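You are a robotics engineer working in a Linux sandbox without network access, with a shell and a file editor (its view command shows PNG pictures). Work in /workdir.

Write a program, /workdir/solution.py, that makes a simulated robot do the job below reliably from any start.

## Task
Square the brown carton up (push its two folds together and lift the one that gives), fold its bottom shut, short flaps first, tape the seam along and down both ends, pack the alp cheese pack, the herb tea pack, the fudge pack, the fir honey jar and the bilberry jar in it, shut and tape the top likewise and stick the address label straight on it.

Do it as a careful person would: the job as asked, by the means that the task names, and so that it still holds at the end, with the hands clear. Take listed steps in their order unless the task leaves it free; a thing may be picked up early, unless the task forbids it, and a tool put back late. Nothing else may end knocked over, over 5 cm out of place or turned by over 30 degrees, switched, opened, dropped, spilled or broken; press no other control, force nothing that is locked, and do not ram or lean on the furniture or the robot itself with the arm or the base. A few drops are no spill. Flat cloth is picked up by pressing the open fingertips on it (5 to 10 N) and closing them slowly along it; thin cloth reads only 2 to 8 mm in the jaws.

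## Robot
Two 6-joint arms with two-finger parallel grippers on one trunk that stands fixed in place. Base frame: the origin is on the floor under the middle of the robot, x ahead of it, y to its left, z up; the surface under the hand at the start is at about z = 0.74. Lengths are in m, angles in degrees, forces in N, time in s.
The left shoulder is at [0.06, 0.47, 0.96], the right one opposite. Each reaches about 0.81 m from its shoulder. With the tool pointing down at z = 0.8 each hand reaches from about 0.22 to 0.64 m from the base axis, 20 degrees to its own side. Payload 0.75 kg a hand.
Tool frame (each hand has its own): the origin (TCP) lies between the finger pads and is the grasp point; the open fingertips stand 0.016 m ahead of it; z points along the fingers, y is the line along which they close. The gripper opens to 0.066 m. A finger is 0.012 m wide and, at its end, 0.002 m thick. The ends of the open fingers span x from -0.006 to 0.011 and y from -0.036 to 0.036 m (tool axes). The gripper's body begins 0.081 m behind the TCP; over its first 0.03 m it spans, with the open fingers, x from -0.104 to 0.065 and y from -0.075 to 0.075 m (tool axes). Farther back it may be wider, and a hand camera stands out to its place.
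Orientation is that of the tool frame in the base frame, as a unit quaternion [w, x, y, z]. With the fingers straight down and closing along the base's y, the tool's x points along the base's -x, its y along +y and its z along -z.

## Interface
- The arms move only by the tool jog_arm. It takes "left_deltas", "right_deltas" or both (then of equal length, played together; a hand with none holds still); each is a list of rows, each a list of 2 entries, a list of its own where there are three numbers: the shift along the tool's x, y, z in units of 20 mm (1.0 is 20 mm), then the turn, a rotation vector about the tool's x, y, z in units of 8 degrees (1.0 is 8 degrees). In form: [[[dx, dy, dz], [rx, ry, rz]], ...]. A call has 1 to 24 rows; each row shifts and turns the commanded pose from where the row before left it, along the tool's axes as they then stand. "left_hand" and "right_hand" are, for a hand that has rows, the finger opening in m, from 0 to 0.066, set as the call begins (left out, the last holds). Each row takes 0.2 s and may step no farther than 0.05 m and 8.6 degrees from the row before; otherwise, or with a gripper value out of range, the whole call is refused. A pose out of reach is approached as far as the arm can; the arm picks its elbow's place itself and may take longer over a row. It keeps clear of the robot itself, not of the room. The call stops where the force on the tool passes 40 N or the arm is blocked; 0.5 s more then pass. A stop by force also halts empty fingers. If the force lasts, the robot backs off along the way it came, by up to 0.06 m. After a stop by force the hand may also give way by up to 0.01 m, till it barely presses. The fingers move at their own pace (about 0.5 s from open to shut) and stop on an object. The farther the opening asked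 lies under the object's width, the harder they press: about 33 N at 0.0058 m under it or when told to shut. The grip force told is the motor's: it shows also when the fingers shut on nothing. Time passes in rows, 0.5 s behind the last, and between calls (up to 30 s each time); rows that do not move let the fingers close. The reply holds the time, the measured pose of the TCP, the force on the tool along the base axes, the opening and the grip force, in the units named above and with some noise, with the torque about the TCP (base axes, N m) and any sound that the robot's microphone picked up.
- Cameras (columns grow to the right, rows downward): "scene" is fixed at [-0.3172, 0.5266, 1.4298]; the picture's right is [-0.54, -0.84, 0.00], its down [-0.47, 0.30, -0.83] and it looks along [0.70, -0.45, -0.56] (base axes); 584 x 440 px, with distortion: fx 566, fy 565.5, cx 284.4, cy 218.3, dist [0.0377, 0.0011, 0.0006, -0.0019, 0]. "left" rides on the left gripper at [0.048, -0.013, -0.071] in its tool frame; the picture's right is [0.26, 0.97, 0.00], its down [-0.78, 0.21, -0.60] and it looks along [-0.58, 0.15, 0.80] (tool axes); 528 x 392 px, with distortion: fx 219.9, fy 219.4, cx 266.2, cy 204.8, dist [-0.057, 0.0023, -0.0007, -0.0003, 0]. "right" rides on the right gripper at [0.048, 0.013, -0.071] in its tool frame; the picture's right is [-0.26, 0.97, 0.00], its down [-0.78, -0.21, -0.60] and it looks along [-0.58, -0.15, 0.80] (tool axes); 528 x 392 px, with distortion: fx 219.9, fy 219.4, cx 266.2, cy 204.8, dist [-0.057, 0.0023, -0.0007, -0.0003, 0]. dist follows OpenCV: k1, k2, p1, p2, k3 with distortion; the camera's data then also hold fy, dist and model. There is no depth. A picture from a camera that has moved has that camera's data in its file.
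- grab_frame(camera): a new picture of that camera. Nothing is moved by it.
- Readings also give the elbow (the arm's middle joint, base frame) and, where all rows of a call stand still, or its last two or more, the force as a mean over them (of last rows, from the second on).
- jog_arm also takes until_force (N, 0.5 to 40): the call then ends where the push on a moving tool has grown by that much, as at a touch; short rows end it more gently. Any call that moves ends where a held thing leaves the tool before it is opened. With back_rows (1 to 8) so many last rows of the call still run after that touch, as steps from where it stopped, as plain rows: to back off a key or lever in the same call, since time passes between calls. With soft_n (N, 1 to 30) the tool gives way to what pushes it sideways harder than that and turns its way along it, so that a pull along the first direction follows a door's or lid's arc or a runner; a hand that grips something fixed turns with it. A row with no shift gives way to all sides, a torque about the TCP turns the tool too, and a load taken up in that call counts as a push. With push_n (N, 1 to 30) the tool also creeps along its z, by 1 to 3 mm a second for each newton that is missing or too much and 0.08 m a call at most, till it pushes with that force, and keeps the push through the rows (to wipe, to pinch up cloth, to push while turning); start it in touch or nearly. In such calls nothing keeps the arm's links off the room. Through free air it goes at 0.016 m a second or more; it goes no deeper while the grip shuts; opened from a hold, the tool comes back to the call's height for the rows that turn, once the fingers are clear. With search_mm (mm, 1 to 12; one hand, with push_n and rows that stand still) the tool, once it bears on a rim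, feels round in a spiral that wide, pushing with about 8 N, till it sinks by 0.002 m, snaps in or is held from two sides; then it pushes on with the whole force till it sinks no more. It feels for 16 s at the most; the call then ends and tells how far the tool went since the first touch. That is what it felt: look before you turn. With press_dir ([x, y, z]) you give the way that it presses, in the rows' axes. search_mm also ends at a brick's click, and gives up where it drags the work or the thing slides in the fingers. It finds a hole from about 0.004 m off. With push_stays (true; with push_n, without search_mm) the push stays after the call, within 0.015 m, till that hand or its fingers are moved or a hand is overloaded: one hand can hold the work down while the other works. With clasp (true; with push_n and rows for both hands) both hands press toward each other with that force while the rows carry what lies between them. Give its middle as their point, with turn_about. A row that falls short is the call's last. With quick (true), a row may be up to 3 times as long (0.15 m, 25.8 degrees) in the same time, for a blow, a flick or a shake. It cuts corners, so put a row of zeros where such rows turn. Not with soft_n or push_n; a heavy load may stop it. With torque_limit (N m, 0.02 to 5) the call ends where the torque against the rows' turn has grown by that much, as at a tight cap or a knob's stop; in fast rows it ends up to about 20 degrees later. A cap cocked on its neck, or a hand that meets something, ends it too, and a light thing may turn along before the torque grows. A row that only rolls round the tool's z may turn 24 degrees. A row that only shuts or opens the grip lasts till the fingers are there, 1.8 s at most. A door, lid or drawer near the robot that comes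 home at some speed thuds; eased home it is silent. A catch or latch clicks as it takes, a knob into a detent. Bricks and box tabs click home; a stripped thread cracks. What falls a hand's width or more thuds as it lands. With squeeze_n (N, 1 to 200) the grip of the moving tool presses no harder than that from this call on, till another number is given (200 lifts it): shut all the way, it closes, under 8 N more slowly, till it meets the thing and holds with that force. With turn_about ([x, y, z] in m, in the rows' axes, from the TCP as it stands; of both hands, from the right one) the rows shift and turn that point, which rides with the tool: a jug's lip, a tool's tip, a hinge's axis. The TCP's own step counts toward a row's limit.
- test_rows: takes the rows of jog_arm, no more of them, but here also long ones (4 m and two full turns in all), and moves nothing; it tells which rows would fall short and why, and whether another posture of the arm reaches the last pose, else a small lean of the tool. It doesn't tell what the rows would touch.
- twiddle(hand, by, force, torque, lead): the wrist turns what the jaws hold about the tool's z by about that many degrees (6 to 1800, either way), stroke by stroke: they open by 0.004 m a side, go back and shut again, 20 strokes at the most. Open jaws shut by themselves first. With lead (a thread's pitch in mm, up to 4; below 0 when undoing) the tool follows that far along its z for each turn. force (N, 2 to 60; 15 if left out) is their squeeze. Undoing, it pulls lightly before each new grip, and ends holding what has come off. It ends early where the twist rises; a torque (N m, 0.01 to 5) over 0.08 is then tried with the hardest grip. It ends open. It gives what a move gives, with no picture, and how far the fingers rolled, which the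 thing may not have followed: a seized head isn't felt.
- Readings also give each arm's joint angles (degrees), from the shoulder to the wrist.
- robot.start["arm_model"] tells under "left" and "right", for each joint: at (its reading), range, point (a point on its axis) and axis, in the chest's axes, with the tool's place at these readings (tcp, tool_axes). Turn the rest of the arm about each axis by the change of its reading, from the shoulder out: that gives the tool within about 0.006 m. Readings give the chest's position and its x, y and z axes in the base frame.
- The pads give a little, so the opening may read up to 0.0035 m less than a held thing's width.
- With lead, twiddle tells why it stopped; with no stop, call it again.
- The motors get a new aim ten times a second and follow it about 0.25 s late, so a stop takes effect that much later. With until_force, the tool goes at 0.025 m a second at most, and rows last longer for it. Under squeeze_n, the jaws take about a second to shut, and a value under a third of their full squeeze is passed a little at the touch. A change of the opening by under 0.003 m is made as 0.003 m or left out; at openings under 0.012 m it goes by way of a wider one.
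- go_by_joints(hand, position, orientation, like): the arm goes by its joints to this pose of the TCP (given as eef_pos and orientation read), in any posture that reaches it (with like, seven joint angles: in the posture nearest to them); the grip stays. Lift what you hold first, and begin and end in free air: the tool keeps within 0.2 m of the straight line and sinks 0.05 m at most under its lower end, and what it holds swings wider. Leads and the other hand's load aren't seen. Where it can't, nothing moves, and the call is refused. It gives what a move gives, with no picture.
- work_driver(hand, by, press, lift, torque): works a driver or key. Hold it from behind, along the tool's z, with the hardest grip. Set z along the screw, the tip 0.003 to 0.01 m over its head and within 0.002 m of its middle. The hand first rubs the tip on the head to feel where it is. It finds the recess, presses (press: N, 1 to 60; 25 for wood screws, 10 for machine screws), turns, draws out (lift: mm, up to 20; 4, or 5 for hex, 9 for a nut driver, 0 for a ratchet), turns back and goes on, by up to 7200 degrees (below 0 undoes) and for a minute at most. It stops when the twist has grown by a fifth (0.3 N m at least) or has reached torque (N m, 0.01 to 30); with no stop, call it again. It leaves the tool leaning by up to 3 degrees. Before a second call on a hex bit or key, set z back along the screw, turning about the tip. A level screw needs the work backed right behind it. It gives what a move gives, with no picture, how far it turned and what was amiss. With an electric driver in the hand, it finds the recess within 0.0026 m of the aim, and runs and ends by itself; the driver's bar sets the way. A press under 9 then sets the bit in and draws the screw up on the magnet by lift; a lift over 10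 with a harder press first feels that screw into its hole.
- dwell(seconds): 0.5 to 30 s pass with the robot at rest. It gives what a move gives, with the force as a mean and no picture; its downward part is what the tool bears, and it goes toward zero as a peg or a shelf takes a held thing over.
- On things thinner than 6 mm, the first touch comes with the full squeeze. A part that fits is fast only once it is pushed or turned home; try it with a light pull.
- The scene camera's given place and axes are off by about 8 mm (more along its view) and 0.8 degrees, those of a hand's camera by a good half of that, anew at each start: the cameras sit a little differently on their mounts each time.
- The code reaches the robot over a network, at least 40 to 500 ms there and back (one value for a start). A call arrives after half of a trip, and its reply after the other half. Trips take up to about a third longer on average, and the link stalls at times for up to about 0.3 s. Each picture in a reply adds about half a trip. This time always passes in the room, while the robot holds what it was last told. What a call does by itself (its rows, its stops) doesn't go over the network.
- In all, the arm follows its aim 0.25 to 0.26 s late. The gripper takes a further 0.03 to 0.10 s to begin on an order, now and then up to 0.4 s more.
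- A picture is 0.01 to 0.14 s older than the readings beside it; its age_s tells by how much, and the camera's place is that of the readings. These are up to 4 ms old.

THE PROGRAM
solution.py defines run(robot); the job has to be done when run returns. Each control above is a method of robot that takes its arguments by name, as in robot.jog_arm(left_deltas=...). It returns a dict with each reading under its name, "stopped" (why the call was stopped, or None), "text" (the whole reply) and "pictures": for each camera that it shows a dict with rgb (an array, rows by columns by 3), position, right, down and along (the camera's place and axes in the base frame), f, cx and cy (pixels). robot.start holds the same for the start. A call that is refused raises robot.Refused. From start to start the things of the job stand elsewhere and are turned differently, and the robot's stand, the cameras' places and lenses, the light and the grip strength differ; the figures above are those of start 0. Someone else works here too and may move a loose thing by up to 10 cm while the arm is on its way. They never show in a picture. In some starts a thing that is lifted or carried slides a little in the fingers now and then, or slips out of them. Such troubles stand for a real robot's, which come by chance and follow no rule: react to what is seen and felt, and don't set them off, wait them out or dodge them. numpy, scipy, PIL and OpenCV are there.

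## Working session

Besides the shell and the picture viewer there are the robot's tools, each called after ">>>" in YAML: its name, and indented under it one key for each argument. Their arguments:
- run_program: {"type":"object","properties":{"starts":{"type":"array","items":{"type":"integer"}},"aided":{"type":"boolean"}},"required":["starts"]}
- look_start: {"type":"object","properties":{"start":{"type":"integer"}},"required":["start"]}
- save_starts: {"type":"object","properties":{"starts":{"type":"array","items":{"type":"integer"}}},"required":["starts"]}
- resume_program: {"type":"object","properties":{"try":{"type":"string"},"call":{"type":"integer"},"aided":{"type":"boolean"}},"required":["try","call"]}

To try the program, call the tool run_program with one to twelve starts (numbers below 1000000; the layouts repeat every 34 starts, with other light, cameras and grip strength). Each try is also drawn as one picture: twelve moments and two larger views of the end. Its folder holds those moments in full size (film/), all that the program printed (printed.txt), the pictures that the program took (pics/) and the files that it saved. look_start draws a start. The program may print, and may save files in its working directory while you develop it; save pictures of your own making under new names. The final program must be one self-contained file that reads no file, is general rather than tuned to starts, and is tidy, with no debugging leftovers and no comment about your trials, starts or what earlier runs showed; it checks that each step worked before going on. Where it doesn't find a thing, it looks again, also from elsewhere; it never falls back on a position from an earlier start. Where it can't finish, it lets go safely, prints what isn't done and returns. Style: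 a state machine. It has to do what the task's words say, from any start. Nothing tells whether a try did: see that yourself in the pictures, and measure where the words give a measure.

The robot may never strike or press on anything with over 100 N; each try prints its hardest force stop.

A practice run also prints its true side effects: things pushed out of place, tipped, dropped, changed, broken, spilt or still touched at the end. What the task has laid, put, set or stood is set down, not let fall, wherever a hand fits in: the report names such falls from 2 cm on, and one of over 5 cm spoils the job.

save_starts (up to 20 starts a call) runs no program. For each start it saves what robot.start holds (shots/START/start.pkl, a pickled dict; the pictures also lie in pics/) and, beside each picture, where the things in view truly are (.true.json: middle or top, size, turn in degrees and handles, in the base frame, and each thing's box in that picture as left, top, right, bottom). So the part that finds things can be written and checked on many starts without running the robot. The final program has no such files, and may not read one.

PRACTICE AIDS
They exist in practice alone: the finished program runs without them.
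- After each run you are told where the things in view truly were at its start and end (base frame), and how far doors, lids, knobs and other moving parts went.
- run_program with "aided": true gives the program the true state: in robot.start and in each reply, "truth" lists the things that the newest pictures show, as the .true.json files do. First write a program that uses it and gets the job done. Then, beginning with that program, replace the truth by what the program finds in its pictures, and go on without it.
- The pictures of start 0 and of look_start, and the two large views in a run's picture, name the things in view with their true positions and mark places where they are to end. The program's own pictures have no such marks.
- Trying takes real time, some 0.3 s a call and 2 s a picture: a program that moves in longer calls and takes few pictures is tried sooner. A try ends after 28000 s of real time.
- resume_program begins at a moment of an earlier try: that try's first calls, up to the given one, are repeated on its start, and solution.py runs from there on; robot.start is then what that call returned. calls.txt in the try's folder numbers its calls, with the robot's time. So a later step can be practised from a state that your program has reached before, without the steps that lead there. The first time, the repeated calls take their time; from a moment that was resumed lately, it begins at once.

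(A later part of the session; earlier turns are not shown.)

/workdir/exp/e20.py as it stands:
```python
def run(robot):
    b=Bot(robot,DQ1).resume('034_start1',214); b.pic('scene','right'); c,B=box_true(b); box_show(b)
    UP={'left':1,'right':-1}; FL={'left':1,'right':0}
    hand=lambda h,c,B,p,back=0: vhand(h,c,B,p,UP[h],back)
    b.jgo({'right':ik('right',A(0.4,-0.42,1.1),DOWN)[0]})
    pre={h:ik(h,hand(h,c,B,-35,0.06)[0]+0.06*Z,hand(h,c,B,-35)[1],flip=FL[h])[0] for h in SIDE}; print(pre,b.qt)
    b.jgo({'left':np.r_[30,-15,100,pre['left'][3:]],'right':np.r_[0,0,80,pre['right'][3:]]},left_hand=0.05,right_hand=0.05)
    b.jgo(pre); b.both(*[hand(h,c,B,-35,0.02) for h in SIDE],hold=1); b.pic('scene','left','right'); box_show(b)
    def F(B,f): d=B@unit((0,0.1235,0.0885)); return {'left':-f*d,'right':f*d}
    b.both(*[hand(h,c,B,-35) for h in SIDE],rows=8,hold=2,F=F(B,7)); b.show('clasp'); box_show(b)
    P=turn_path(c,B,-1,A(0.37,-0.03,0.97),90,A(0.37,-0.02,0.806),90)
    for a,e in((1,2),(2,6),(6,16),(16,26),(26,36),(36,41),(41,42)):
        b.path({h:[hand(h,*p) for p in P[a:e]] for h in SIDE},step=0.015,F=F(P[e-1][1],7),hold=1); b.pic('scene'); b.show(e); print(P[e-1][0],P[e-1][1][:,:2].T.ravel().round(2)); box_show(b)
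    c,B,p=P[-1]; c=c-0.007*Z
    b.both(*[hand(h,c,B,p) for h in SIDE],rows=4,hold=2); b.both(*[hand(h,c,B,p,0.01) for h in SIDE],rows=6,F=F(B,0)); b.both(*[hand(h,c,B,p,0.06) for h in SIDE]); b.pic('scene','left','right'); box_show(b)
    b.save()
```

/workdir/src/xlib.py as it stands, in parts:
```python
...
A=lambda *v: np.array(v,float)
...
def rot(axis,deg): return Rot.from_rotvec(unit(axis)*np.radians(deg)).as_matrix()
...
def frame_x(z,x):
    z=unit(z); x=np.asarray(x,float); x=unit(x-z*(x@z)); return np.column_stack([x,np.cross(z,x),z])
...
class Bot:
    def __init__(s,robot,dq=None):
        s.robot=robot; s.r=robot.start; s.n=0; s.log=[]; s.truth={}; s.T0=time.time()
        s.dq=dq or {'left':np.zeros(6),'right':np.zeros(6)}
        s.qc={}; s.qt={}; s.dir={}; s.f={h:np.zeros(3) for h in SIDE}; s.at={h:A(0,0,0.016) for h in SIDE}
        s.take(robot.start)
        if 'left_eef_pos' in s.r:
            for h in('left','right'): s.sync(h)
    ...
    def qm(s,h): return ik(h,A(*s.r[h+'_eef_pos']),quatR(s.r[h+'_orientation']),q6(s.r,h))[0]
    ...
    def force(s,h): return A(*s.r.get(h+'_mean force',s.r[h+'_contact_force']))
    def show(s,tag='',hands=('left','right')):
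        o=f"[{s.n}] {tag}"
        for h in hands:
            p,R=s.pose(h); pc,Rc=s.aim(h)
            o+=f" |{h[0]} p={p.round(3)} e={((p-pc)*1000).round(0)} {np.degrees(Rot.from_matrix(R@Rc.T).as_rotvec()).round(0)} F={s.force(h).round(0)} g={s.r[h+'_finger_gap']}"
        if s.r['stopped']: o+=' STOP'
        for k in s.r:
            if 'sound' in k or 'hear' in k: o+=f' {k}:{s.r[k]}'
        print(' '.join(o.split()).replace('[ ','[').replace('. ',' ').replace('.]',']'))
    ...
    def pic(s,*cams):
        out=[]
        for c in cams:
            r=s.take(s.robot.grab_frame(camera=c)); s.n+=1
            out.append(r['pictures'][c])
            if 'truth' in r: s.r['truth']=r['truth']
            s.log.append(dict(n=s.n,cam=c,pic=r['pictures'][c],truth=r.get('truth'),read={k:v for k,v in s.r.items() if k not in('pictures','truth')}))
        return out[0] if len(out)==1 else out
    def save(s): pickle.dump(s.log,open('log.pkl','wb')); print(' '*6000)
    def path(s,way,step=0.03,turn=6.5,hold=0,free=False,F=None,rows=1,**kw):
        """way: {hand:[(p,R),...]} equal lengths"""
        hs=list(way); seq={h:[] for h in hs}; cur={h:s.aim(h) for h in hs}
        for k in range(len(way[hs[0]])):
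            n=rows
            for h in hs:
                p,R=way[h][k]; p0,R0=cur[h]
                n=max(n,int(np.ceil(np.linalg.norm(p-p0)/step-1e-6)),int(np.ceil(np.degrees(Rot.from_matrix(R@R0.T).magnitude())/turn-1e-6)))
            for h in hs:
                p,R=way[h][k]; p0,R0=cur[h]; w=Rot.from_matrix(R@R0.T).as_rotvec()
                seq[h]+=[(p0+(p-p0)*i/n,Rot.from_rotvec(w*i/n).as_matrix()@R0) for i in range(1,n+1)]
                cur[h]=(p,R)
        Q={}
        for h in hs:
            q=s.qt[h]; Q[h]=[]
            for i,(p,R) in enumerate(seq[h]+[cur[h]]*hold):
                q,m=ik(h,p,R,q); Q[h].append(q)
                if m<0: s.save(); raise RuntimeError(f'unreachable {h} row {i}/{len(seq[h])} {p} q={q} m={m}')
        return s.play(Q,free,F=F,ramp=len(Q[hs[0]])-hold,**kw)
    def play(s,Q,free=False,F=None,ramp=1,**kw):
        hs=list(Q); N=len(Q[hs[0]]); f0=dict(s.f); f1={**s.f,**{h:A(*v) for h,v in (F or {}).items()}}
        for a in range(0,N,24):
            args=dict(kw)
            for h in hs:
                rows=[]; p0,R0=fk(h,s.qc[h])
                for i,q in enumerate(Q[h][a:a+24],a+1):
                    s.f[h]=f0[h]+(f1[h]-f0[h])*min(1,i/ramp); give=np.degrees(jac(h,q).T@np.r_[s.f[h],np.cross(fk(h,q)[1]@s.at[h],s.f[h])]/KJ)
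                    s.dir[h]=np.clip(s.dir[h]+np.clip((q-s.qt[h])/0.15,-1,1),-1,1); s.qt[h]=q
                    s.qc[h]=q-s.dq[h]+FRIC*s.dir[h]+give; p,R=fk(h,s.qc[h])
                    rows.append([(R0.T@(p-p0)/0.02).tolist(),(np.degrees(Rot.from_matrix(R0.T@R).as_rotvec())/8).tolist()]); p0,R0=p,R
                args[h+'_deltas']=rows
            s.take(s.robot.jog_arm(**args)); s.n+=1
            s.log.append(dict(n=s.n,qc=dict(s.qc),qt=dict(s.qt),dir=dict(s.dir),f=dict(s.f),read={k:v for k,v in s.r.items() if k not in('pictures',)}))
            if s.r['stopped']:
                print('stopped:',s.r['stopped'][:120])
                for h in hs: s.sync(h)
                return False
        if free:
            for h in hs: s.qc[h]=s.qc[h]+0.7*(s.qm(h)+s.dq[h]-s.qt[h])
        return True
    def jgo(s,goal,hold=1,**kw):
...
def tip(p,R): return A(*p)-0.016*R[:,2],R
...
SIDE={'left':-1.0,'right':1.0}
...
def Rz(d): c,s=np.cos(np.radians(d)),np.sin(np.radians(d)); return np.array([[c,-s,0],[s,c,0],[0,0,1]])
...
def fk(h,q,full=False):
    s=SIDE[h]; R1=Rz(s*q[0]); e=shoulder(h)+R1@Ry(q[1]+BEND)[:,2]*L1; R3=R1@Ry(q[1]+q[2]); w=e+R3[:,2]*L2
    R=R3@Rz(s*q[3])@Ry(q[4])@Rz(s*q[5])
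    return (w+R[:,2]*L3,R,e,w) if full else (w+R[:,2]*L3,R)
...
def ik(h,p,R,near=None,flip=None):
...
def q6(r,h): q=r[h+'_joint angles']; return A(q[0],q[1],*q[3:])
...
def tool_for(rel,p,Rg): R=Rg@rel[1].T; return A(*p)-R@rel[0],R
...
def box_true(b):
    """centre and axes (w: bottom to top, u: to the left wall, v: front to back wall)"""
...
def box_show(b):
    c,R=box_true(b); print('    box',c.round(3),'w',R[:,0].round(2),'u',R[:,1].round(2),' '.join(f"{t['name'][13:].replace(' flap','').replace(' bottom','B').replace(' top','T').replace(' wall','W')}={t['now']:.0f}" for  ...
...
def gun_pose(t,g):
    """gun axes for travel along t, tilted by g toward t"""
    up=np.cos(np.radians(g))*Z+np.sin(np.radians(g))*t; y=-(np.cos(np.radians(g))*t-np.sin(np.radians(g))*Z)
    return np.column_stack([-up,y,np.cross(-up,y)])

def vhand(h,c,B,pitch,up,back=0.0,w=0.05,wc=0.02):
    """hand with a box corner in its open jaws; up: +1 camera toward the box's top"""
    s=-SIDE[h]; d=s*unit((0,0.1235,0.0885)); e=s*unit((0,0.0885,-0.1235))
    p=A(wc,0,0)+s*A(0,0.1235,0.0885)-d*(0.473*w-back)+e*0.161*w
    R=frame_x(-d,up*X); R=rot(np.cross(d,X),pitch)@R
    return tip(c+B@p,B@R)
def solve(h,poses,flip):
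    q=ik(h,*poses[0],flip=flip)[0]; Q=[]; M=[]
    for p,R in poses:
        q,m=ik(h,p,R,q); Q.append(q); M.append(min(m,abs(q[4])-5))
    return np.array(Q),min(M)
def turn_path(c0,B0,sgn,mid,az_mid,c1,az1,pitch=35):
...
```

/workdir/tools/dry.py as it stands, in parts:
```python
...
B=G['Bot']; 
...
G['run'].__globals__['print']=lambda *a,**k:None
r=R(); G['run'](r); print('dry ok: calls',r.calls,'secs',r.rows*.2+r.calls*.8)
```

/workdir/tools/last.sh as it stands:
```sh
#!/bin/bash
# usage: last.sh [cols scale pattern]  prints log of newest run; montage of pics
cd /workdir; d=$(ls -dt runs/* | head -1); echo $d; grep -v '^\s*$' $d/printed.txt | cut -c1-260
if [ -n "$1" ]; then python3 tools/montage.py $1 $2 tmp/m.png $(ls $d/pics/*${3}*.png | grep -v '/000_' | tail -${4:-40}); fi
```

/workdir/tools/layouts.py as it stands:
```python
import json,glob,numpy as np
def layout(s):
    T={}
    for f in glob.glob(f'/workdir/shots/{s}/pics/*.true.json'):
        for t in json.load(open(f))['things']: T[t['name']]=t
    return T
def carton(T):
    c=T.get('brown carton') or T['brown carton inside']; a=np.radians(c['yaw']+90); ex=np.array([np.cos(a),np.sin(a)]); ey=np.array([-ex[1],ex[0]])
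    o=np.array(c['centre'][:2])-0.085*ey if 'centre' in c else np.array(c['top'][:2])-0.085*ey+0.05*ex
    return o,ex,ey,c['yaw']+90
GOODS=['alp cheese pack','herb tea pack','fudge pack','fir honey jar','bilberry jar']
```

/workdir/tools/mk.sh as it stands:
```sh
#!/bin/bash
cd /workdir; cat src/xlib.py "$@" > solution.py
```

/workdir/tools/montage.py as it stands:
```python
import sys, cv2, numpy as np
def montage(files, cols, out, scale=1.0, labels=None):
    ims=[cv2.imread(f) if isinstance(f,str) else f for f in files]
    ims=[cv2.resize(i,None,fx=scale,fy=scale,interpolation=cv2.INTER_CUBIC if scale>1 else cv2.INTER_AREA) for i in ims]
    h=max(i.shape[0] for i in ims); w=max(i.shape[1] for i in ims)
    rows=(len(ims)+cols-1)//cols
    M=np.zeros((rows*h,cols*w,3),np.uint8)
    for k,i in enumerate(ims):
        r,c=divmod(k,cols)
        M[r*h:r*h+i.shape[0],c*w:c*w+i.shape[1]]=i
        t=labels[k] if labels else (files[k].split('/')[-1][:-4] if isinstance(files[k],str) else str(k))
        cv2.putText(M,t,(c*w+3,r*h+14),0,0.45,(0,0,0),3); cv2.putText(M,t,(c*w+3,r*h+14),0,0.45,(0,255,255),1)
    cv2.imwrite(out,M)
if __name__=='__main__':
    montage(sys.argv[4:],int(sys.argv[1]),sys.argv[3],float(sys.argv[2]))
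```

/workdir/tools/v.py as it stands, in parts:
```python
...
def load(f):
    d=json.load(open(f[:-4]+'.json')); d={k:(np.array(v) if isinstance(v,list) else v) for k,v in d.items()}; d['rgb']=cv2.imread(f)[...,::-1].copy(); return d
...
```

View /workdir/tmp/m.png

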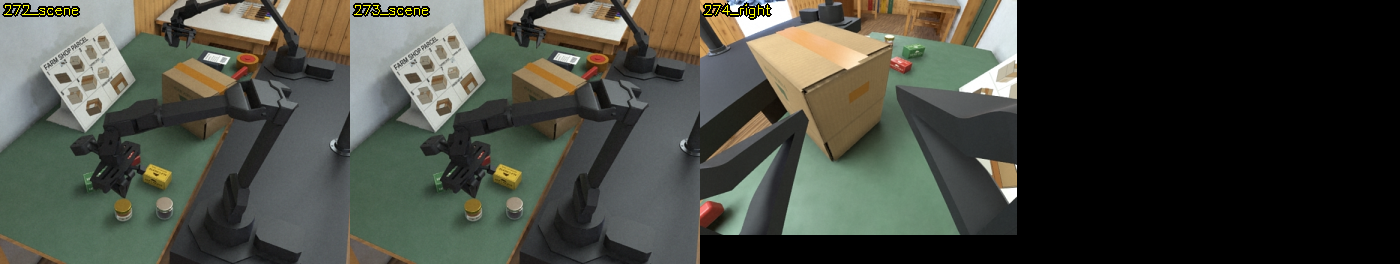

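```bash
cd /workdir; python3 - <<'EOF'
s=open('src/xlib.py').read()
s=s.replace("""            for h in hs: s.qc[h]=s.qc[h]+0.7*(s.qm(h)+s.dq[h]-s.qt[h])
""","""            for h in hs:
                e=s.qm(h)+s.dq[h]-s.qt[h]
                if np.abs(e).max()>4: print('MISMATCH',h,s.qt[h].round(),q6(s.r,h),s.r['text'][:300]); s.qc[h]=ik(h,*fk(h,s.qc[h]),q6(s.r,h))[0]; s.qt[h]=s.qc[h]+s.dq[h]
                else: s.qc[h]=s.qc[h]+0.7*e
""")
s+='''
BOT=[]
def run(robot):
    try: main(robot)
    except Exception as e:
        import traceback; print('EXC',repr(e)[:200],[f.lineno for f in traceback.extract_tb(e.__traceback__)])
    BOT[0].save()
'''
s=s.replace("s.robot=robot; s.r=robot.start;","BOT.append(s); s.robot=robot; s.r=robot.start;")
s=s.replace("if m<0: s.save(); raise","if m<0: raise")
open('src/xlib.py','w').write(s)
e=open('exp/e20.py').read().replace('def run','def main').replace("    b.save()\n","")
open('exp/e20.py','w').write(e)
d=open('tools/dry.py').read().replace("G['run'](r)","G['main'](r)")
open('tools/dry.py','w').write(d)
EOF
tools/mk.sh exp/e20.py
```

```text
(no output)
```

>>> resume_program:
  try: "034_start1"
  call: 214
  aided: true

```text
start 1: the program ran to its end; ended at 458 s after 30 calls; force stops 0; side effects: none; picture: runs/036_start1/film.png
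truly, at the start (base frame, m): brown carton middle [0.418, 0.085, 0.742], turned -90.0 degrees; alp cheese pack middle [0.353, 0.302, 0.761], turned 19.0 degrees; brown carton inside top [0.368, 0.085, 0.828], turned -90.0 degrees; herb tea pack middle [0.52, 0.42, 0.762], turned -135.0 degrees; fudge pack middle [0.486, 0.273, 0.756], turned 155.0 degrees; fir honey jar middle [0.382, 0.494, 0.764], turned -117.0 degrees; bilberry jar middle [0.268, 0.436, 0.764], turned 41.0 degrees; address label middle [0.393, -0.45, 0.815], turned -90.0 degrees; brown carton back bottom flap middle [0.319, -0.085, 0.752], turned to 0.0 degrees (shut 90.0, open 0.0); brown carton back wall middle [0.418, -0.085, 0.752], turned to 178.0 degrees (shut 90.0, open 0.0); brown carton front bottom flap middle [0.319, 0.085, 0.742], turned to 0.0 degrees (shut 90.0, open 0.0); brown carton left bottom flap middle [0.323, 0.12, 0.749], turned to 0.0 degrees (shut 90.0, open 0.0); brown carton left wall middle [0.418, 0.12, 0.749], turned to 2.0 degrees (shut 90.0, open 0.0); brown carton back top flap middle [0.517, -0.085, 0.752], turned to 0.0 degrees (shut 90.0, open 0.0); brown carton front top flap middle [0.517, 0.085, 0.742], turned to 0.0 degrees (shut 90.0, open 0.0); brown carton left top flap middle [0.513, 0.12, 0.749], turned to 0.0 degrees (shut 90.0, open 0.0)
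truly, at the end (base frame, m): brown carton middle [0.32, -0.149, 0.881], turned -23.0 degrees; alp cheese pack middle [0.347, 0.323, 0.761], turned -4.0 degrees; brown carton inside top [0.354, -0.069, 0.931], turned -23.0 degrees; herb tea pack middle [0.52, 0.42, 0.762], turned -135.0 degrees; fudge pack middle [0.486, 0.273, 0.756], turned 155.0 degrees; fir honey jar middle [0.382, 0.494, 0.764], turned -117.0 degrees; bilberry jar middle [0.268, 0.436, 0.764], turned 41.0 degrees; address label middle [0.393, -0.45, 0.815], turned -90.0 degrees; brown carton left wall middle [0.239, -0.02, 0.881], turned to 92.1 degrees (shut 90.0, open 0.0); label feeder middle [0.419, -0.45, 0.777], turned -90.0 degrees; brown carton front bottom flap middle [0.337, -0.109, 0.937], turned to 90.2 degrees (shut 90.0, open 0.0); brown carton front top flap middle [0.32, -0.148, 0.783], turned to 0.6 degrees (shut 90.0, open 0.0); brown carton left top flap middle [0.239, -0.02, 0.787], turned to 0.0 degrees (shut 90.0, open 0.0); brown carton left bottom flap middle [0.279, -0.035, 0.933], turned to 90.0 degrees (shut 90.0, open 0.0); red tape gun middle [0.263, -0.513, 0.769], turned -105.0 degrees; brown carton right wall middle [0.463, -0.115, 0.881], turned to 92.1 degrees (shut 90.0, open 0.0)
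truly, parts that move: brown carton back bottom flap turns from 90 (shut) to 0 (open) degrees: 0 at the start, 0 to 90.3 on the way, 90.3 at the end; brown carton back wall turns from 90 (shut) to 0 (open) degrees: 178 at the start, 87.9 to 178 on the way, 87.9 at the end; brown carton front bottom flap turns from 90 (shut) to 0 (open) degrees: 0 at the start, 0 to 90.2 on the way, 90.2 at the end; brown carton left bottom flap turns from 90 (shut) to 0 (open) degrees: 0 at the start, 0 to 90 on the way, 90 at the end; brown carton left wall turns from 90 (shut) to 0 (open) degrees: 2 at the start, 2 to 92.1 on the way, 92.1 at the end; brown carton back top flap turns from 90 (shut) to 0 (open) degrees: 0 at the start, 0 to 0 on the way, 0 at the end; brown carton front top flap turns from 90 (shut) to 0 (open) degrees: 0 at the start, 0 to 0.6 on the way, 0.6 at the end; brown carton left top flap turns from 90 (shut) to 0 (open) degrees: 0 at the start, 0 to 0 on the way, 0 at the end
```

```bash
cd /workdir; tools/last.sh 4 0.6 '' 12 | cut -c1-330
```

```text
runs/036_start1
    box [ 0.35  -0.069  0.881] w [ 0. -0. -1.] u [-0.93  0.37 -0.  ] backB=90 backW=88 frontB=90 rightB=90 rightW=92
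{'left': array([ 69.844 ,  -2.75  , 139.6409,  42.1648, -15.3214, -33.8492]), 'right': array([11.2905, 36.8801, 76.1809, 49.5673, 92.7998, 59.1243])} {'left': array([-28.4429, -15.0322, 117.6032,  -0.    ,  77.429 , -28.4429]), 'right': array([ 8.3659, -2.6596
MISMATCH left [ 30. -15. 100.  42. -15. -34.] [ 21.9 -13.5 102.2  21.3   0.6 -22.1] time: 425.0
left_eef_pos: [0.512, 0.2876, 1.2755]
left_orientation: [0.7, 0.139, 0.688, -0.132]
left_contact_force: [-0.9, 0.8, -2.1]
left_moment: [0.03, 0.13, -0.07]
left_finger_gap: 0.0495
left_finger_force: 0.1
left_joint angles: [21.9, -13.5, 0.0, 102.2, 21.3, 0.6, -22.1]
left_elbow: [0.049, 0.4
MISMATCH right [ 0.  0. 80. 50. 93. 59.] [ 2.3 -0.9 81.3 39.4 93.1 51.1] time: 425.0
left_eef_pos: [0.512, 0.2876, 1.2755]
left_orientation: [0.7, 0.139, 0.688, -0.132]
left_contact_force: [-0.9, 0.8, -2.1]
left_moment: [0.03, 0.13, -0.07]
left_finger_gap: 0.0495
left_finger_force: 0.1
left_joint angles: [21.9, -13.5, 0.0, 102.2, 21.3, 0.6, -22.1]
left_elbow: [0.049, 0.4
MISMATCH left [ 70.  -3. 140.  42. -15. -34.] [ 67.2 -18.7 158.1 -41.1   6.4  47.6] time: 429.8
left_eef_pos: [0.1785, 0.2249, 0.8738]
left_orientation: [0.267, 0.469, 0.827, -0.157]
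left_contact_force: [2.9, -3.3, -1.3]
left_moment: [-0.12, -0.02, -0.03]
left_finger_gap: 0.0495
left_finger_force: 0.0
left_joint angles: [67.2, -18.7, 0.0, 158.1, -41.1, 6.4, 47.6]
left_elbow: [0.045
MISMATCH right [11. 37. 76. 50. 93. 59.] [10.3 38.2 74.3 35.8 93.2 54.3] time: 429.8
left_eef_pos: [0.1785, 0.2249, 0.8738]
left_orientation: [0.267, 0.469, 0.827, -0.157]
left_contact_force: [2.9, -3.3, -1.3]
left_moment: [-0.12, -0.02, -0.03]
left_finger_gap: 0.0495
left_finger_force: 0.0
left_joint angles: [67.2, -18.7, 0.0, 158.1, -41.1, 6.4, 47.6]
left_elbow: [0.045
    box [ 0.351 -0.068  0.881] w [ 0. -0. -1.] u [-0.93  0.38 -0.  ] backB=90 frontB=90 leftW=92 rightW=92
[224] clasp |l p=[0.198 0.207 0.864] e=[-70 161 -6] [14 11 0] F=[-1 3 1] g=0.0495 |r p=[0.447 -0.244 0.87 ] e=[13 -60 -1] [-8 -3 7] F=[7 1 -1] g=0.0499
    box [ 0.351 -0.068  0.881] w [ 0. -0. -1.] u [-0.93  0.38 -0.  ] backB=90 frontB=90 leftW=92 rightW=92
[226] 2 |l p=[0.205 0.206 0.886] e=[-66 156 -0] [14 11 0] F=[-1 -3 -2] g=0.0495 |r p=[0.445 -0.241 0.887] e=[13 -57 -1] [-8 -3 7] F=[6 2 -2] g=0.0499
[ 0.3512 -0.0671  0.8989] [ 0.   -0.   -1.   -0.92  0.39 -0.  ]
    box [ 0.351 -0.068  0.881] w [ 0. -0. -1.] u [-0.93  0.38 -0.  ] backB=90 frontB=90 leftW=92 rightW=92
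[228] 6 |l p=[0.205 0.206 0.886] e=[-157 93 -68] [30 11 31] F=[-1 -2 -1] g=0.0495 |r p=[0.442 -0.241 0.895] e=[64 -67 -60] [-21 -5 37] F=[6 2 -2] g=0.0499
[ 0.37 -0.03  0.97] [-0.   -0.   -1.   -0.58  0.81 -0.  ]
    box [ 0.351 -0.068  0.881] w [ 0. -0. -1.] u [-0.93  0.38 -0.  ] backB=90 frontB=90 leftW=92 rightW=92
[230] 16 |l p=[0.225 0.216 0.892] e=[-157 102 -62] [29 10 31] F=[1 1 1] g=0.0495 |r p=[0.451 -0.232 0.912] e=[62 -58 -56] [-22 -5 36] F=[-6 -1 1] g=0.0499
[ 0.37 -0.03  0.97] [ 0.87 -0.   -0.5  -0.29  0.81 -0.51]
    box [ 0.351 -0.067  0.881] w [ 0. -0. -1.] u [-0.93  0.38 -0.  ] backB=90 backW=88 frontB=90 leftW=92 rightW=92
[232] 26 |l p=[0.228 0.216 0.896] e=[-166 102 -79] [16 47 54] F=[-1 -1 2] g=0.0495 |r p=[0.452 -0.232 0.919] e=[67 -58 -69] [-29 27 17] F=[-5 -1 1] g=0.0499
[ 0.37 -0.03  0.97] [ 0.87 -0.    0.5   0.29  0.81 -0.5 ]
    box [ 0.351 -0.067  0.881] w [ 0.   -0.01 -1.  ] u [-0.93  0.38 -0.  ] backB=90 backW=88 frontB=90 leftB=90 leftW=92 rightW=92
[234] 36 |l p=[0.226 0.217 0.893] e=[-152 103 -102] [-18 94 69] F=[-0 -1 0] g=0.0495 |r p=[0.451 -0.231 0.921] e=[89 -57 -73] [-30 79 -2] F=[-6 -2 1] g=0.0499
[ 0.37 -0.03  0.97] [ 0.   -0.    1.    0.58  0.81  0.  ]
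    box [ 0.351 -0.067  0.881] w [ 0.   -0.01 -1.  ] u [-0.93  0.38 -0.  ] backB=90 backW=88 frontB=90 leftB=90 leftW=92 rightW=92
[236] 41 |l p=[0.146 0.11 0.888] e=[-233 -12 26] [-20 93 69] F=[-1 3 2] g=0.0495 |r p=[0.322 -0.264 0.892] e=[-40 -102 30] [-29 81 -3] F=[5 0 -2] g=0.0499
[ 0.37   -0.0203  0.8333] [ 0.   -0.    1.    0.58  0.81  0.  ]
    box [ 0.352 -0.068  0.881] w [-0. -0. -1.] u [-0.92  0.38 -0.  ] frontB=90 leftB=90 leftW=92 rightW=92
[238] 42 |l p=[0.133 0.088 0.887] e=[-245 -33 51] [-20 93 70] F=[0 2 1] g=0.0495 |r p=[0.297 -0.272 0.889] e=[-65 -110 54] [-29 81 -3] F=[4 0 -2] g=0.0499
[ 0.37  -0.02   0.806] [ 0.   -0.    1.    0.58  0.81  0.  ]
    box [ 0.352 -0.068  0.881] w [-0. -0. -1.] u [-0.92  0.38 -0.  ] frontB=90 leftB=90 leftW=92 rightW=92
    box [ 0.352 -0.067  0.881] w [-0. -0. -1.] u [-0.92  0.38  0.  ] frontB=90 leftB=90 leftW=92 rightW=92
```

View /workdir/tmp/m.png

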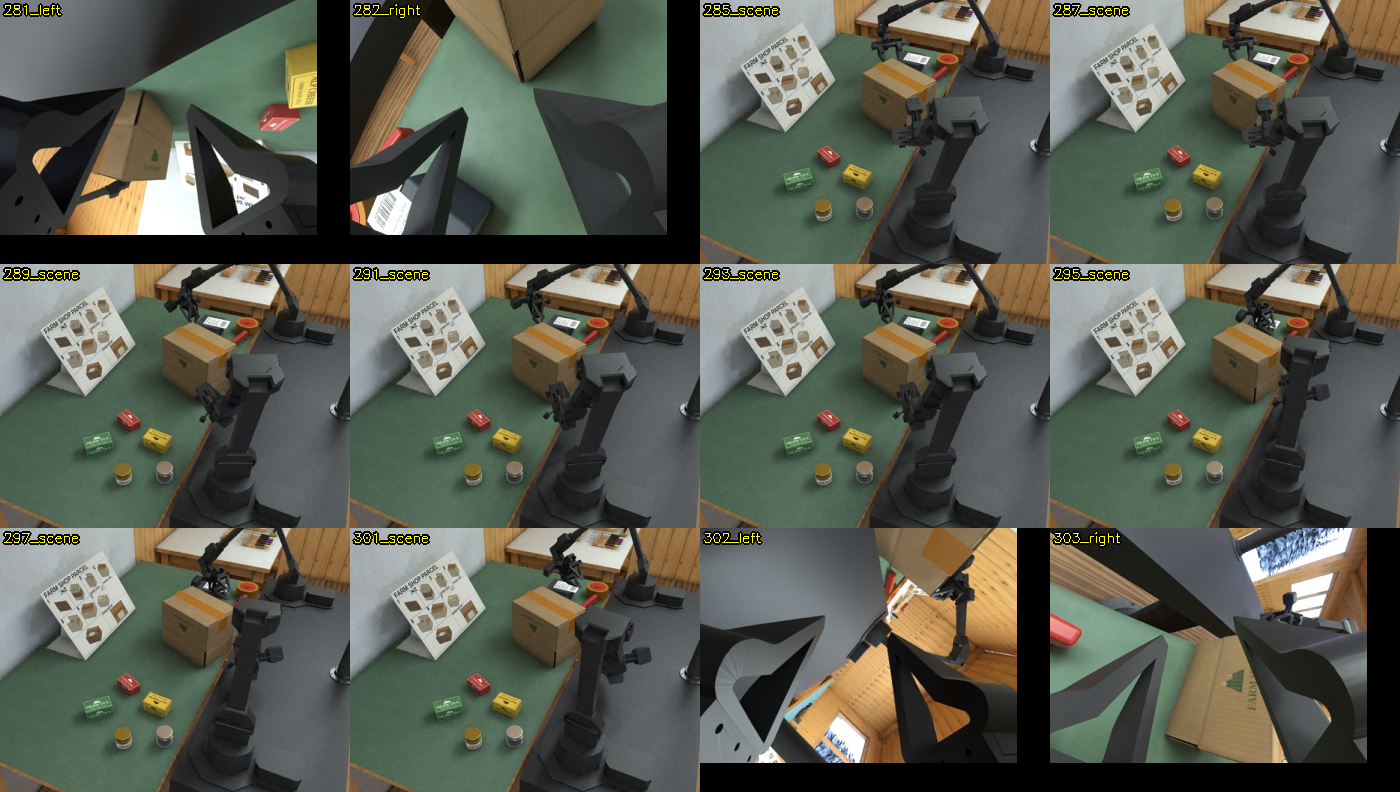

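```bash
cd /workdir; python3 - <<'EOF'
import pickle,re
L=pickle.load(open('/workdir/runs/036_start1/log.pkl','rb'))
for e in L:
    if 'qc' in e and 216<e['n']<229:
        t=[l for l in e['read']['text'].split('\n') if not re.match(r'(time|left_|right_|chest)',l)]
        print(e['n'],e['read']['time'],e['qt']['left'].round(),e['read']['left_joint angles'],[x[:420] for x in t if x], [k for k in e['read'] if not re.match(r'(time|left_|right_|chest|text|truth|stopped)',k)])
EOF
```

```text
217 420.5 [-28. -15. 118.  -0.  77. -28.] [-23.8, -13.9, 0.0, 115.8, -7.3, 79.2, -24.2] ["right joints allow a turn about the tool's z of: [160.0, -180.0]"] ["right joints allow a turn about the tool's z of"]
218 425.0 [ 30. -15. 100.  42. -15. -34.] [21.9, -13.5, 0.0, 102.2, 21.3, 0.6, -22.1] ["left hand out of reach, approached as far as the arm can: row 17 (row 17: the arm can't take that pose from this posture; short by 0.008 m and 2.0 degrees)", "left joints allow a turn about the tool's z of: [290.0, -240.0]", "right joints allow a turn about the tool's z of: [120.0, -220.0]"] ['left hand out of reach, approached as far as the arm can', "left joints allow a turn about the tool's z of", "right joints allow a turn about the tool's z of"]
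219 429.8 [ 70.  -3. 140.  42. -15. -34.] [67.2, -18.7, 0.0, 158.1, -41.1, 6.4, 47.6] ["left joints allow a turn about the tool's z of: [50.0, -310.0]", "right joints allow a turn about the tool's z of: [120.0, -230.0]"] ["left joints allow a turn about the tool's z of", "right joints allow a turn about the tool's z of"]
220 431.2 [ 68.  14. 134.  22. -24. -14.] [67.0, -16.5, 0.0, 158.2, -64.7, 4.4, 71.1] ["left hand out of reach, approached as far as the arm can: row 1 (row 1: the arm can't take that pose from this posture; short by 0.015 m and 0.0 degrees)", "left joints allow a turn about the tool's z of: [60.0, -100.0]", "right joints allow a turn about the tool's z of: [120.0, -220.0]"] ['left hand out of reach, approached as far as the arm can', "left joints allow a turn about the tool's z of", "right joints allow a turn about the tool's z of"]
224 435.3 [ 67.  16. 130.  22. -22. -15.] [65.8, -10.8, 0.0, 155.1, -124.7, 3.7, 130.1] ["left joints allow a turn about the tool's z of: [310.0, -50.0]", "right joints allow a turn about the tool's z of: [120.0, -220.0]"] ["left joints allow a turn about the tool's z of", "right joints allow a turn about the tool's z of"]
225 436.8 [ 66.  14. 132.  15. -25. -10.] [63.5, -15.6, 0.0, 155.1, -126.6, 1.7, 129.2] ["left joints allow a turn about the tool's z of: [350.0, -50.0]", "right joints allow a turn about the tool's z of: [120.0, -220.0]"] ["left joints allow a turn about the tool's z of", "right joints allow a turn about the tool's z of"]
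227 438.2 [ 29.  16. 121. -81. -58.  45.] [63.5, -15.7, 0.0, 155.1, -126.6, 1.7, 129.2] ["left hand out of reach, approached as far as the arm can: row 1 (row 1: the arm can't take that pose from this posture; short by 0.01 m and 3.0 degrees)", "left joints allow a turn about the tool's z of: [350.0, -70.0]", "right joints allow a turn about the tool's z of: [120.0, -220.0]"] ['left hand out of reach, approached as far as the arm can', "left joints allow a turn about the tool's z of", "right joints allow a turn about the tool's z of"]
```

```bash
cd /workdir; cat > tmp/reach2.py <<'EOF'
exec(open('/workdir/src/xlib.py').read())
rel=(A(0.141,0.033,0.144),np.column_stack([[0.69,0,0.723],[0,-1,0],np.cross([0.69,0,0.723],[0,-1,0])]))
def mg(p,R):
    q,m=ik('right',p,R,flip=0); return min(m,q[4]-10),q
for top in(0.941,0.857):
  print('top',top,' columns az',list(range(80,181,15)))
  for x in(0.33,0.37,0.41):
    for y in(-0.08,-0.03,0.02,0.07):
        o=f'{x} {y:5.2f} '
        for az in range(80,181,15):
            t=Rz(az)@X; c=A(x,y,top); ms=[]; gs=[]
            for s,z,G in((-0.14,-0.055,range(-30,1,10)),(-0.135,0.015,range(-30,11,10)),(0,0.03,range(-20,21,10)),(0.14,0.02,range(-20,51,10)),(0.14,-0.055,range(10,61,10))):
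                m,g=max((mg(*tool_for(rel,c+s*t+z*Z,gun_pose(t,g)))[0],g) for g in G); ms.append(m); gs.append(g)
            o+=f' {min(ms):4.0f}/{int(np.argmin(ms))}'
        print(o)
EOF
python3 tmp/reach2.py; python3 - <<'EOF'
import sys; sys.path.insert(0,'/workdir/tools')
from layouts import *
for s in range(34):
    T=layout(s); o,ex,ey,yaw=carton(T); g=T.get('red tape gun'); G=np.array([T[n]['centre'][:2] for n in GOODS if n in T])
    print(s,o.round(2),round(yaw),'gun',g and (np.round(g['centre'][:2],2),g['yaw']),'goods ymin',G[:,1].min().round(2),'x',G[G[:,1].argmin(),0].round(2),'lab',np.round(T['address label']['centre'][:2],2) if 'address label' in T else None, end=' | ' if s%2==0 else '\n')
EOF
```

```text
top 0.941  columns az [80, 95, 110, 125, 140, 155, 170]
0.33 -0.08   -58/4  -18/4   26/4   44/0   51/0   51/0   46/0
0.33 -0.03  -102/4  -63/4  -18/4   30/4   49/0   46/0   34/1
0.33  0.02  -147/4 -108/4  -63/4  -14/4   36/4   40/1    7/1
0.33  0.07  -192/4 -153/4 -108/4  -59/4   -8/4   10/1  -23/1
0.37 -0.08   -69/4  -27/4   19/4   46/0   51/0   49/0   25/0
0.37 -0.03  -112/4  -71/4  -24/4   25/4   48/0   43/1    4/0
0.37  0.02  -157/4 -115/4  -69/4  -19/4   31/4   17/1  -21/0
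0.37  0.07  -202/4 -161/4 -114/4  -64/4  -13/4  -12/1  -49/0
0.41 -0.08   -82/4  -39/4    9/4   47/3   49/0   38/1   -7/0
0.41 -0.03  -125/4  -82/4  -34/4   16/4   45/0   17/1  -27/0
0.41  0.02  -168/4 -125/4  -77/4  -27/4   22/1   -8/1  -51/0
0.41  0.07  -213/4 -170/4 -122/4  -71/4  -20/4  -36/1  -77/0
top 0.857  columns az [80, 95, 110, 125, 140, 155, 170]
0.33 -0.08   -28/4   14/4   23/0   36/0   41/2   44/0   45/0
0.33 -0.03   -74/4  -33/4   14/4   30/0   43/4   42/0   40/0
0.33  0.02  -120/4  -80/4  -33/4   19/4   40/4   39/0   33/0
0.33  0.07  -168/4 -127/4  -80/4  -29/4   25/4   34/0   11/0
0.37 -0.08   -39/4    4/4   24/0   38/0   38/2   41/0   38/0
0.37 -0.03   -85/4  -42/4    7/4   33/0   40/0   37/0   31/0
0.37  0.02  -131/4  -88/4  -39/4   13/4   38/0   37/0   11/0
0.37  0.07  -177/4 -135/4  -86/4  -34/4   20/4   31/1  -18/0
0.41 -0.08   -53/4   -8/4   25/0   40/0   40/0   41/0   25/0
0.41 -0.03   -98/4  -53/4   -3/4   35/4   37/0   37/0    4/0
0.41  0.02  -143/4  -98/4  -48/4    5/4   35/0   30/0  -21/0
0.41  0.07  -189/4 -145/4  -95/4  -42/4   12/4    5/1  -48/0
0 [ 0.43 -0.08] 27 gun None goods ymin 0.21 x 0.52 lab [ 0.48 -0.59] | 1 [0.42 0.  ] 0 gun None goods ymin 0.27 x 0.49 lab [ 0.39 -0.45]
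2 [0.41 0.04] 11 gun None goods ymin 0.3 x 0.56 lab [ 0.38 -0.45] | 3 [ 0.47 -0.1 ] 0 gun None goods ymin 0.15 x 0.65 lab [ 0.44 -0.55]
4 [ 0.29 -0.01] 12 gun None goods ymin 0.26 x 0.25 lab [ 0.26 -0.48] | 5 [0.37 0.05] 0 gun None goods ymin 0.33 x 0.36 lab [ 0.34 -0.4 ]
6 [ 0.42 -0.04] 12 gun None goods ymin 0.26 x 0.36 lab [ 0.41 -0.53] | 7 [0.45 0.04] 5 gun (array([ 0.43, -0.26]), 1.0) goods ymin 0.34 x 0.25 lab [ 0.26 -0.42]
8 [ 0.35 -0.13] 31 gun (array([ 0.47, -0.38]), 10.0) goods ymin 0.15 x 0.58 lab [ 0.29 -0.57] | 9 [ 0.42 -0.1 ] 0 gun None goods ymin 0.2 x 0.56 lab [ 0.39 -0.55]
10 [ 0.47 -0.1 ] 0 gun None goods ymin 0.19 x 0.47 lab [ 0.44 -0.55] | 11 [ 0.49 -0.07] 7 gun None goods ymin 0.2 x 0.32 lab [ 0.46 -0.5 ]
12 [ 0.35 -0.06] 8 gun None goods ymin 0.24 x 0.48 lab [ 0.44 -0.55] | 13 [ 0.43 -0.04] 0 gun None goods ymin 0.23 x 0.56 lab [ 0.31 -0.53]
14 [0.42 0.1 ] 0 gun (array([ 0.43, -0.19]), 5.0) goods ymin 0.37 x 0.35 lab [ 0.39 -0.35] | 15 [0.42 0.  ] 0 gun None goods ymin 0.26 x 0.48 lab [ 0.39 -0.45]
16 [ 0.45 -0.08] 9 gun None goods ymin 0.19 x 0.62 lab [ 0.55 -0.52] | 17 [ 0.43 -0.04] 21 gun None goods ymin 0.17 x 0.6 lab [ 0.46 -0.5 ]
18 [0.38 0.12] -15 gun (array([ 0.51, -0.28]), 0.0) goods ymin 0.36 x 0.6 lab [ 0.41 -0.44] | 19 [0.46 0.11] 5 gun None goods ymin 0.36 x 0.59 lab [ 0.53 -0.37]
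20 [0.45 0.12] -11 gun (array([ 0.41, -0.17]), 7.0) goods ymin 0.34 x 0.27 lab [ 0.42 -0.37] | 21 [ 0.38 -0.05] 7 gun None goods ymin 0.26 x 0.56 lab [ 0.44 -0.52]
22 [0.35 0.03] 14 gun None goods ymin 0.25 x 0.58 lab [ 0.3  -0.42] | 23 [0.42 0.  ] 0 gun None goods ymin 0.26 x 0.29 lab [ 0.39 -0.45]
24 [ 0.42 -0.03] 16 gun None goods ymin 0.27 x 0.29 lab [ 0.48 -0.48] | 25 [0.43 0.05] -4 gun (array([ 0.43, -0.24]), 5.0) goods ymin 0.31 x 0.55 lab [ 0.39 -0.4 ]
26 [ 0.44 -0.06] 3 gun None goods ymin 0.22 x 0.56 lab [ 0.4  -0.58] | 27 [ 0.34 -0.13] 7 gun None goods ymin 0.16 x 0.24 lab [ 0.32 -0.55]
28 [0.34 0.06] 13 gun None goods ymin 0.33 x 0.53 lab [ 0.36 -0.37] | 29 [ 0.47 -0.1 ] 0 gun None goods ymin 0.2 x 0.45 lab [ 0.44 -0.55]
30 [ 0.37 -0.05] 0 gun None goods ymin 0.23 x 0.24 lab [ 0.34 -0.5 ] | 31 [ 0.44 -0.11] -8 gun None goods ymin 0.14 x 0.65 lab [ 0.56 -0.56]
32 [0.47 0.05] 0 gun (array([ 0.48, -0.24]), 5.0) goods ymin 0.3 x 0.52 lab [ 0.44 -0.4 ] | 33 [0.36 0.02] -25 gun None goods ymin 0.29 x 0.46 lab [ 0.32 -0.46]
```

```bash
cd /workdir; python3 - <<'EOF'
s=open('src/xlib.py').read()
a=s.index('def vhand'); e=s.index('def solve')
s=s[:a]+'''def vhand(h,c,B,pitch,up,back=0.0,al=35.6,w=0.05,wc=0.02):
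    """hand with a box corner in its open jaws; up: +1 camera toward the box's top"""
    s=-SIDE[h]; ca,sa=np.cos(np.radians(al)),np.sin(np.radians(al)); d=s*A(0,ca,sa); e=s*A(0,sa,-ca)
    p=A(wc,0,0)+s*A(0,0.1235,0.0885)-d*(ca*sa*w-back)+e*w*(ca*ca-sa*sa)/2
    R=frame_x(-d,up*X); R=rot(np.cross(d,X),pitch)@R
    return tip(c+B@p,B@R)
'''+s[e:]
s=s.replace("""            if s.r['stopped']:
                print('stopped:',s.r['stopped'][:120])
""","""            short=[f'{k}: {v}' for k,v in s.r.items() if 'out of reach' in k]
            if short: raise RuntimeError(short[0][50:])
            if s.r['stopped']:
                print('stopped:',s.r['stopped'][:120])
""")
open('src/xlib.py','w').write(s)
EOF
cat > tmp/t.py <<'EOF'
exec(open('/workdir/src/xlib.py').read())
for az,c0 in((157,A(0.351,-0.068,0.8815)),(140,A(0.375,-0.08,0.8815)),(140,A(0.37,0.04,0.8815))):
  u=Rz(az)@X; B0=np.column_stack([-Z,u,np.cross(-Z,u)]); print(az,c0)
  for azm,az1 in((90,90),(90,110),(100,120)):
   for sgn in(1,-1):
    P=turn_path(c0,B0,sgn,A(0.38,c0[1]/2,0.97),azm,A(0.38,c0[1],0.80),az1); o=f'  {azm} {az1} {sgn}'
    for h in SIDE:
        o+=' | '+h[0]
        for up in(1,-1):
            for al in(35,45,55):
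                Q,m=solve(h,[vhand(h,c,B,p,up,al=al) for c,B,p in P],0)
                if m>0: o+=f' u{up}a{al}:{m:.0f}'
    print(o)
EOF
python3 tmp/t.py
```

```text
157 [ 0.351  -0.068   0.8815]
  90 90 1 | l u1a45:8 u1a55:21 | r u1a35:31 u1a45:36 u1a55:30
  90 90 -1 | l u-1a45:14 u-1a55:21 | r u-1a35:31 u-1a45:34 u-1a55:25
  90 110 1 | l u1a45:8 | r u1a35:31 u1a45:29 u1a55:24
  90 110 -1 | l u-1a45:3 | r u-1a35:31 u-1a45:29 u-1a55:24
  100 120 1 | l | r u1a35:26 u1a45:21 u1a55:15
  100 120 -1 | l | r u-1a35:26 u-1a45:21 u-1a55:15
140 [ 0.375  -0.08    0.8815]
  90 90 1 | l u1a35:20 u1a45:28 u1a55:23 | r u1a35:41 u1a45:37 u1a55:30
  90 90 -1 | l u-1a35:20 u-1a45:28 u-1a55:23 | r u-1a35:30 u-1a45:34 u-1a55:24
  90 110 1 | l u1a35:20 u1a45:6 | r u1a35:34 u1a45:29 u1a55:24
  90 110 -1 | l u-1a35:19 u-1a45:2 | r u-1a35:34 u-1a45:29 u-1a55:24
  100 120 1 | l u1a35:0 | r u1a35:27 u1a45:21 u1a55:15
  100 120 -1 | l | r u-1a35:27 u-1a45:21 u-1a55:15
140 [0.37   0.04   0.8815]
  90 90 1 | l u1a35:30 u1a45:35 u1a55:25 | r u1a35:36 u1a45:37 u1a55:29
  90 90 -1 | l u-1a35:32 u-1a45:30 u-1a55:22 | r u-1a35:36 u-1a45:37 u-1a55:29
  90 110 1 | l u1a35:30 u1a45:25 u1a55:0 | r u1a35:28 u1a45:23 u1a55:16
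  90 110 -1 | l u-1a35:16 u-1a45:7 | r u-1a35:28 u-1a45:23 u-1a55:16
  100 120 1 | l u1a35:20 | r u1a35:20 u1a45:12 u1a55:2
  100 120 -1 | l u-1a35:4 | r u-1a35:20 u-1a45:12 u-1a55:2
```

```bash
cd /workdir; python3 - <<'EOF'
e=open('exp/e20.py').read()
e=e.replace("UP={'left':1,'right':-1}; FL={'left':1,'right':0}","UP={'left':1,'right':1}; FL={'left':0,'right':0}; AL={'left':52,'right':45}").replace("UP[h],back)","UP[h],back,AL[h])").replace("turn_path(c,B,-1,","turn_path(c,B,1,")
e=e.replace("np.r_[30,-15,100,pre['left'][3:]]","np.r_[30,-5,100,pre['left'][3:]]").replace("; print(pre,b.qt)","")
e=e.replace("b.pic('scene'); b.show(e); print(P[e-1][0],P[e-1][1][:,:2].T.ravel().round(2)); box_show(b)","b.pic('scene'); c,B=box_true(b); print(e,(c-P[e-1][0]).round(3),np.degrees(Rot.from_matrix(B@P[e-1][1].T).as_rotvec()).round(),b.force('left').round(),b.force('right').round())")
open('exp/e20.py','w').write(e)
EOF
tools/mk.sh exp/e20.py;BOX="[(A(0.351,-0.068,0.8815),np.column_stack([-Z,Rz(157)@X,Rz(67)@X]))]" python3 tools/dry.py 034_start1 214
```

```text
dry ok: calls 16 secs 45.2
```

>>> resume_program:
  try: "034_start1"
  call: 214
  aided: true

```text
start 1: the program ran to its end; ended at 472 s after 32 calls; force stops 0; side effects: none; picture: runs/037_start1/film.png
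truly, at the start (base frame, m): brown carton middle [0.418, 0.085, 0.742], turned -90.0 degrees; alp cheese pack middle [0.353, 0.302, 0.761], turned 19.0 degrees; brown carton inside top [0.368, 0.085, 0.828], turned -90.0 degrees; herb tea pack middle [0.52, 0.42, 0.762], turned -135.0 degrees; fudge pack middle [0.486, 0.273, 0.756], turned 155.0 degrees; fir honey jar middle [0.382, 0.494, 0.764], turned -117.0 degrees; bilberry jar middle [0.268, 0.436, 0.764], turned 41.0 degrees; address label middle [0.393, -0.45, 0.815], turned -90.0 degrees; brown carton back bottom flap middle [0.319, -0.085, 0.752], turned to 0.0 degrees (shut 90.0, open 0.0); brown carton back wall middle [0.418, -0.085, 0.752], turned to 178.0 degrees (shut 90.0, open 0.0); brown carton front bottom flap middle [0.319, 0.085, 0.742], turned to 0.0 degrees (shut 90.0, open 0.0); brown carton left bottom flap middle [0.323, 0.12, 0.749], turned to 0.0 degrees (shut 90.0, open 0.0); brown carton left wall middle [0.418, 0.12, 0.749], turned to 2.0 degrees (shut 90.0, open 0.0); brown carton back top flap middle [0.517, -0.085, 0.752], turned to 0.0 degrees (shut 90.0, open 0.0); brown carton front top flap middle [0.517, 0.085, 0.742], turned to 0.0 degrees (shut 90.0, open 0.0); brown carton left top flap middle [0.513, 0.12, 0.749], turned to 0.0 degrees (shut 90.0, open 0.0)
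truly, at the end (base frame, m): brown carton middle [0.434, -0.075, 0.797], turned -126.0 degrees; alp cheese pack middle [0.347, 0.323, 0.761], turned -4.0 degrees; herb tea pack middle [0.52, 0.42, 0.762], turned -135.0 degrees; fudge pack middle [0.486, 0.273, 0.756], turned 155.0 degrees; fir honey jar middle [0.382, 0.494, 0.764], turned -117.0 degrees; bilberry jar middle [0.268, 0.436, 0.764], turned 41.0 degrees; address label middle [0.393, -0.45, 0.815], turned -90.0 degrees; brown carton right wall middle [0.293, -0.12, 0.797], turned to 91.6 degrees (shut 90.0, open 0.0); brown carton left wall middle [0.436, 0.077, 0.797], turned to 91.6 degrees (shut 90.0, open 0.0); brown carton right top flap middle [0.293, -0.12, 0.892], turned to -0.0 degrees (shut 90.0, open 0.0); brown carton left top flap middle [0.436, 0.077, 0.892], turned to 0.0 degrees (shut 90.0, open 0.0); brown carton back wall middle [0.296, 0.032, 0.797], turned to 88.4 degrees (shut 90.0, open 0.0); brown carton right bottom flap middle [0.32, -0.086, 0.746], turned to 89.9 degrees (shut 90.0, open 0.0); brown carton back top flap middle [0.295, 0.032, 0.896], turned to -1.0 degrees (shut 90.0, open 0.0); brown carton front top flap middle [0.433, -0.074, 0.896], turned to 0.9 degrees (shut 90.0, open 0.0); brown carton front bottom flap middle [0.399, -0.049, 0.742], turned to 90.2 degrees (shut 90.0, open 0.0)
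truly, parts that move: brown carton back bottom flap turns from 90 (shut) to 0 (open) degrees: 0 at the start, 0 to 90.3 on the way, 90.2 at the end; brown carton back wall turns from 90 (shut) to 0 (open) degrees: 178 at the start, 87.9 to 178 on the way, 88.4 at the end; brown carton front bottom flap turns from 90 (shut) to 0 (open) degrees: 0 at the start, 0 to 90.2 on the way, 90.2 at the end; brown carton left bottom flap turns from 90 (shut) to 0 (open) degrees: 0 at the start, 0 to 90 on the way, 89.9 at the end; brown carton left wall turns from 90 (shut) to 0 (open) degrees: 2 at the start, 2 to 92.1 on the way, 91.6 at the end; brown carton back top flap turns from 90 (shut) to 0 (open) degrees: 0 at the start, -1.1 to 0 on the way, -1 at the end; brown carton front top flap turns from 90 (shut) to 0 (open) degrees: 0 at the start, 0 to 1 on the way, 0.9 at the end; brown carton left top flap turns from 90 (shut) to 0 (open) degrees: 0 at the start, 0 to 0 on the way, 0 at the end
```

```bash
cd /workdir; tools/last.sh 4 0.6 '' 12 | cut -c1-230
```

```text
runs/037_start1
    box [ 0.35  -0.069  0.881] w [ 0. -0. -1.] u [-0.93  0.37 -0.  ] backB=90 backW=88 frontB=90 rightB=90 rightW=92
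    box [ 0.351 -0.067  0.881] w [-0. -0. -1.] u [-0.92  0.38  0.  ] backB=90 backW=88 frontB=90 leftB=90 leftW=92 rightW=92
[225] clasp |l p=[0.275 0.048 0.874] e=[-2 -2 4] [-0 -1 -1] F=[-10 17 5] g=0.051 |r p=[0.428 -0.192 0.87 ] e=[-0 -6 -1] [-0 1 -0] F=[12 -10 -0] g=0.051
    box [ 0.346 -0.074  0.881] w [-0. -0. -1.] u [-0.93  0.36 -0.  ] backB=90 backW=88 frontB=90 leftB=90 leftW=92 rightW=92
2 [-0.006 -0.004 -0.004] [-1. -0.  0.] [-3.  6. -4.] [11. -7. -3.]
6 [-0.005 -0.002 -0.002] [-2. -0.  0.] [-5.  9. -0.] [ 6. -7. -3.]
stopped: stopped in row 5 (right hand): the held thing left the tool; the commanded pose is now the measured one
16 [-0.016 -0.    -0.039] [  3. -48.  -1.] [ 0.  1. -1.] [ 0. -1. -0.]
26 [-0.037 -0.     0.016] [ -1. -13.  -5.] [ 4. 13. -4.] [ -0. -16.  -4.]
36 [-0.001 -0.001  0.039] [ -2. -11.  -4.] [ 0. 16. -2.] [ -5. -16.  -1.]
41 [ 0.001 -0.002  0.038] [-1. -4. -5.] [-1. 19.  1.] [ -6. -18.   0.]
42 [ 0.001 -0.001  0.038] [-2. -4. -4.] [-0. 20.  2.] [ -5. -20.   1.]
stopped: stopped in row 6 (right hand): the held thing left the tool; the commanded pose is now the measured one
    box [ 0.365 -0.022  0.797] w [-0.  0.  1.] u [ 0.6  0.8 -0. ] backT=-1 backW=88 frontB=90 leftW=92 rightB=90 rightW=92
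```

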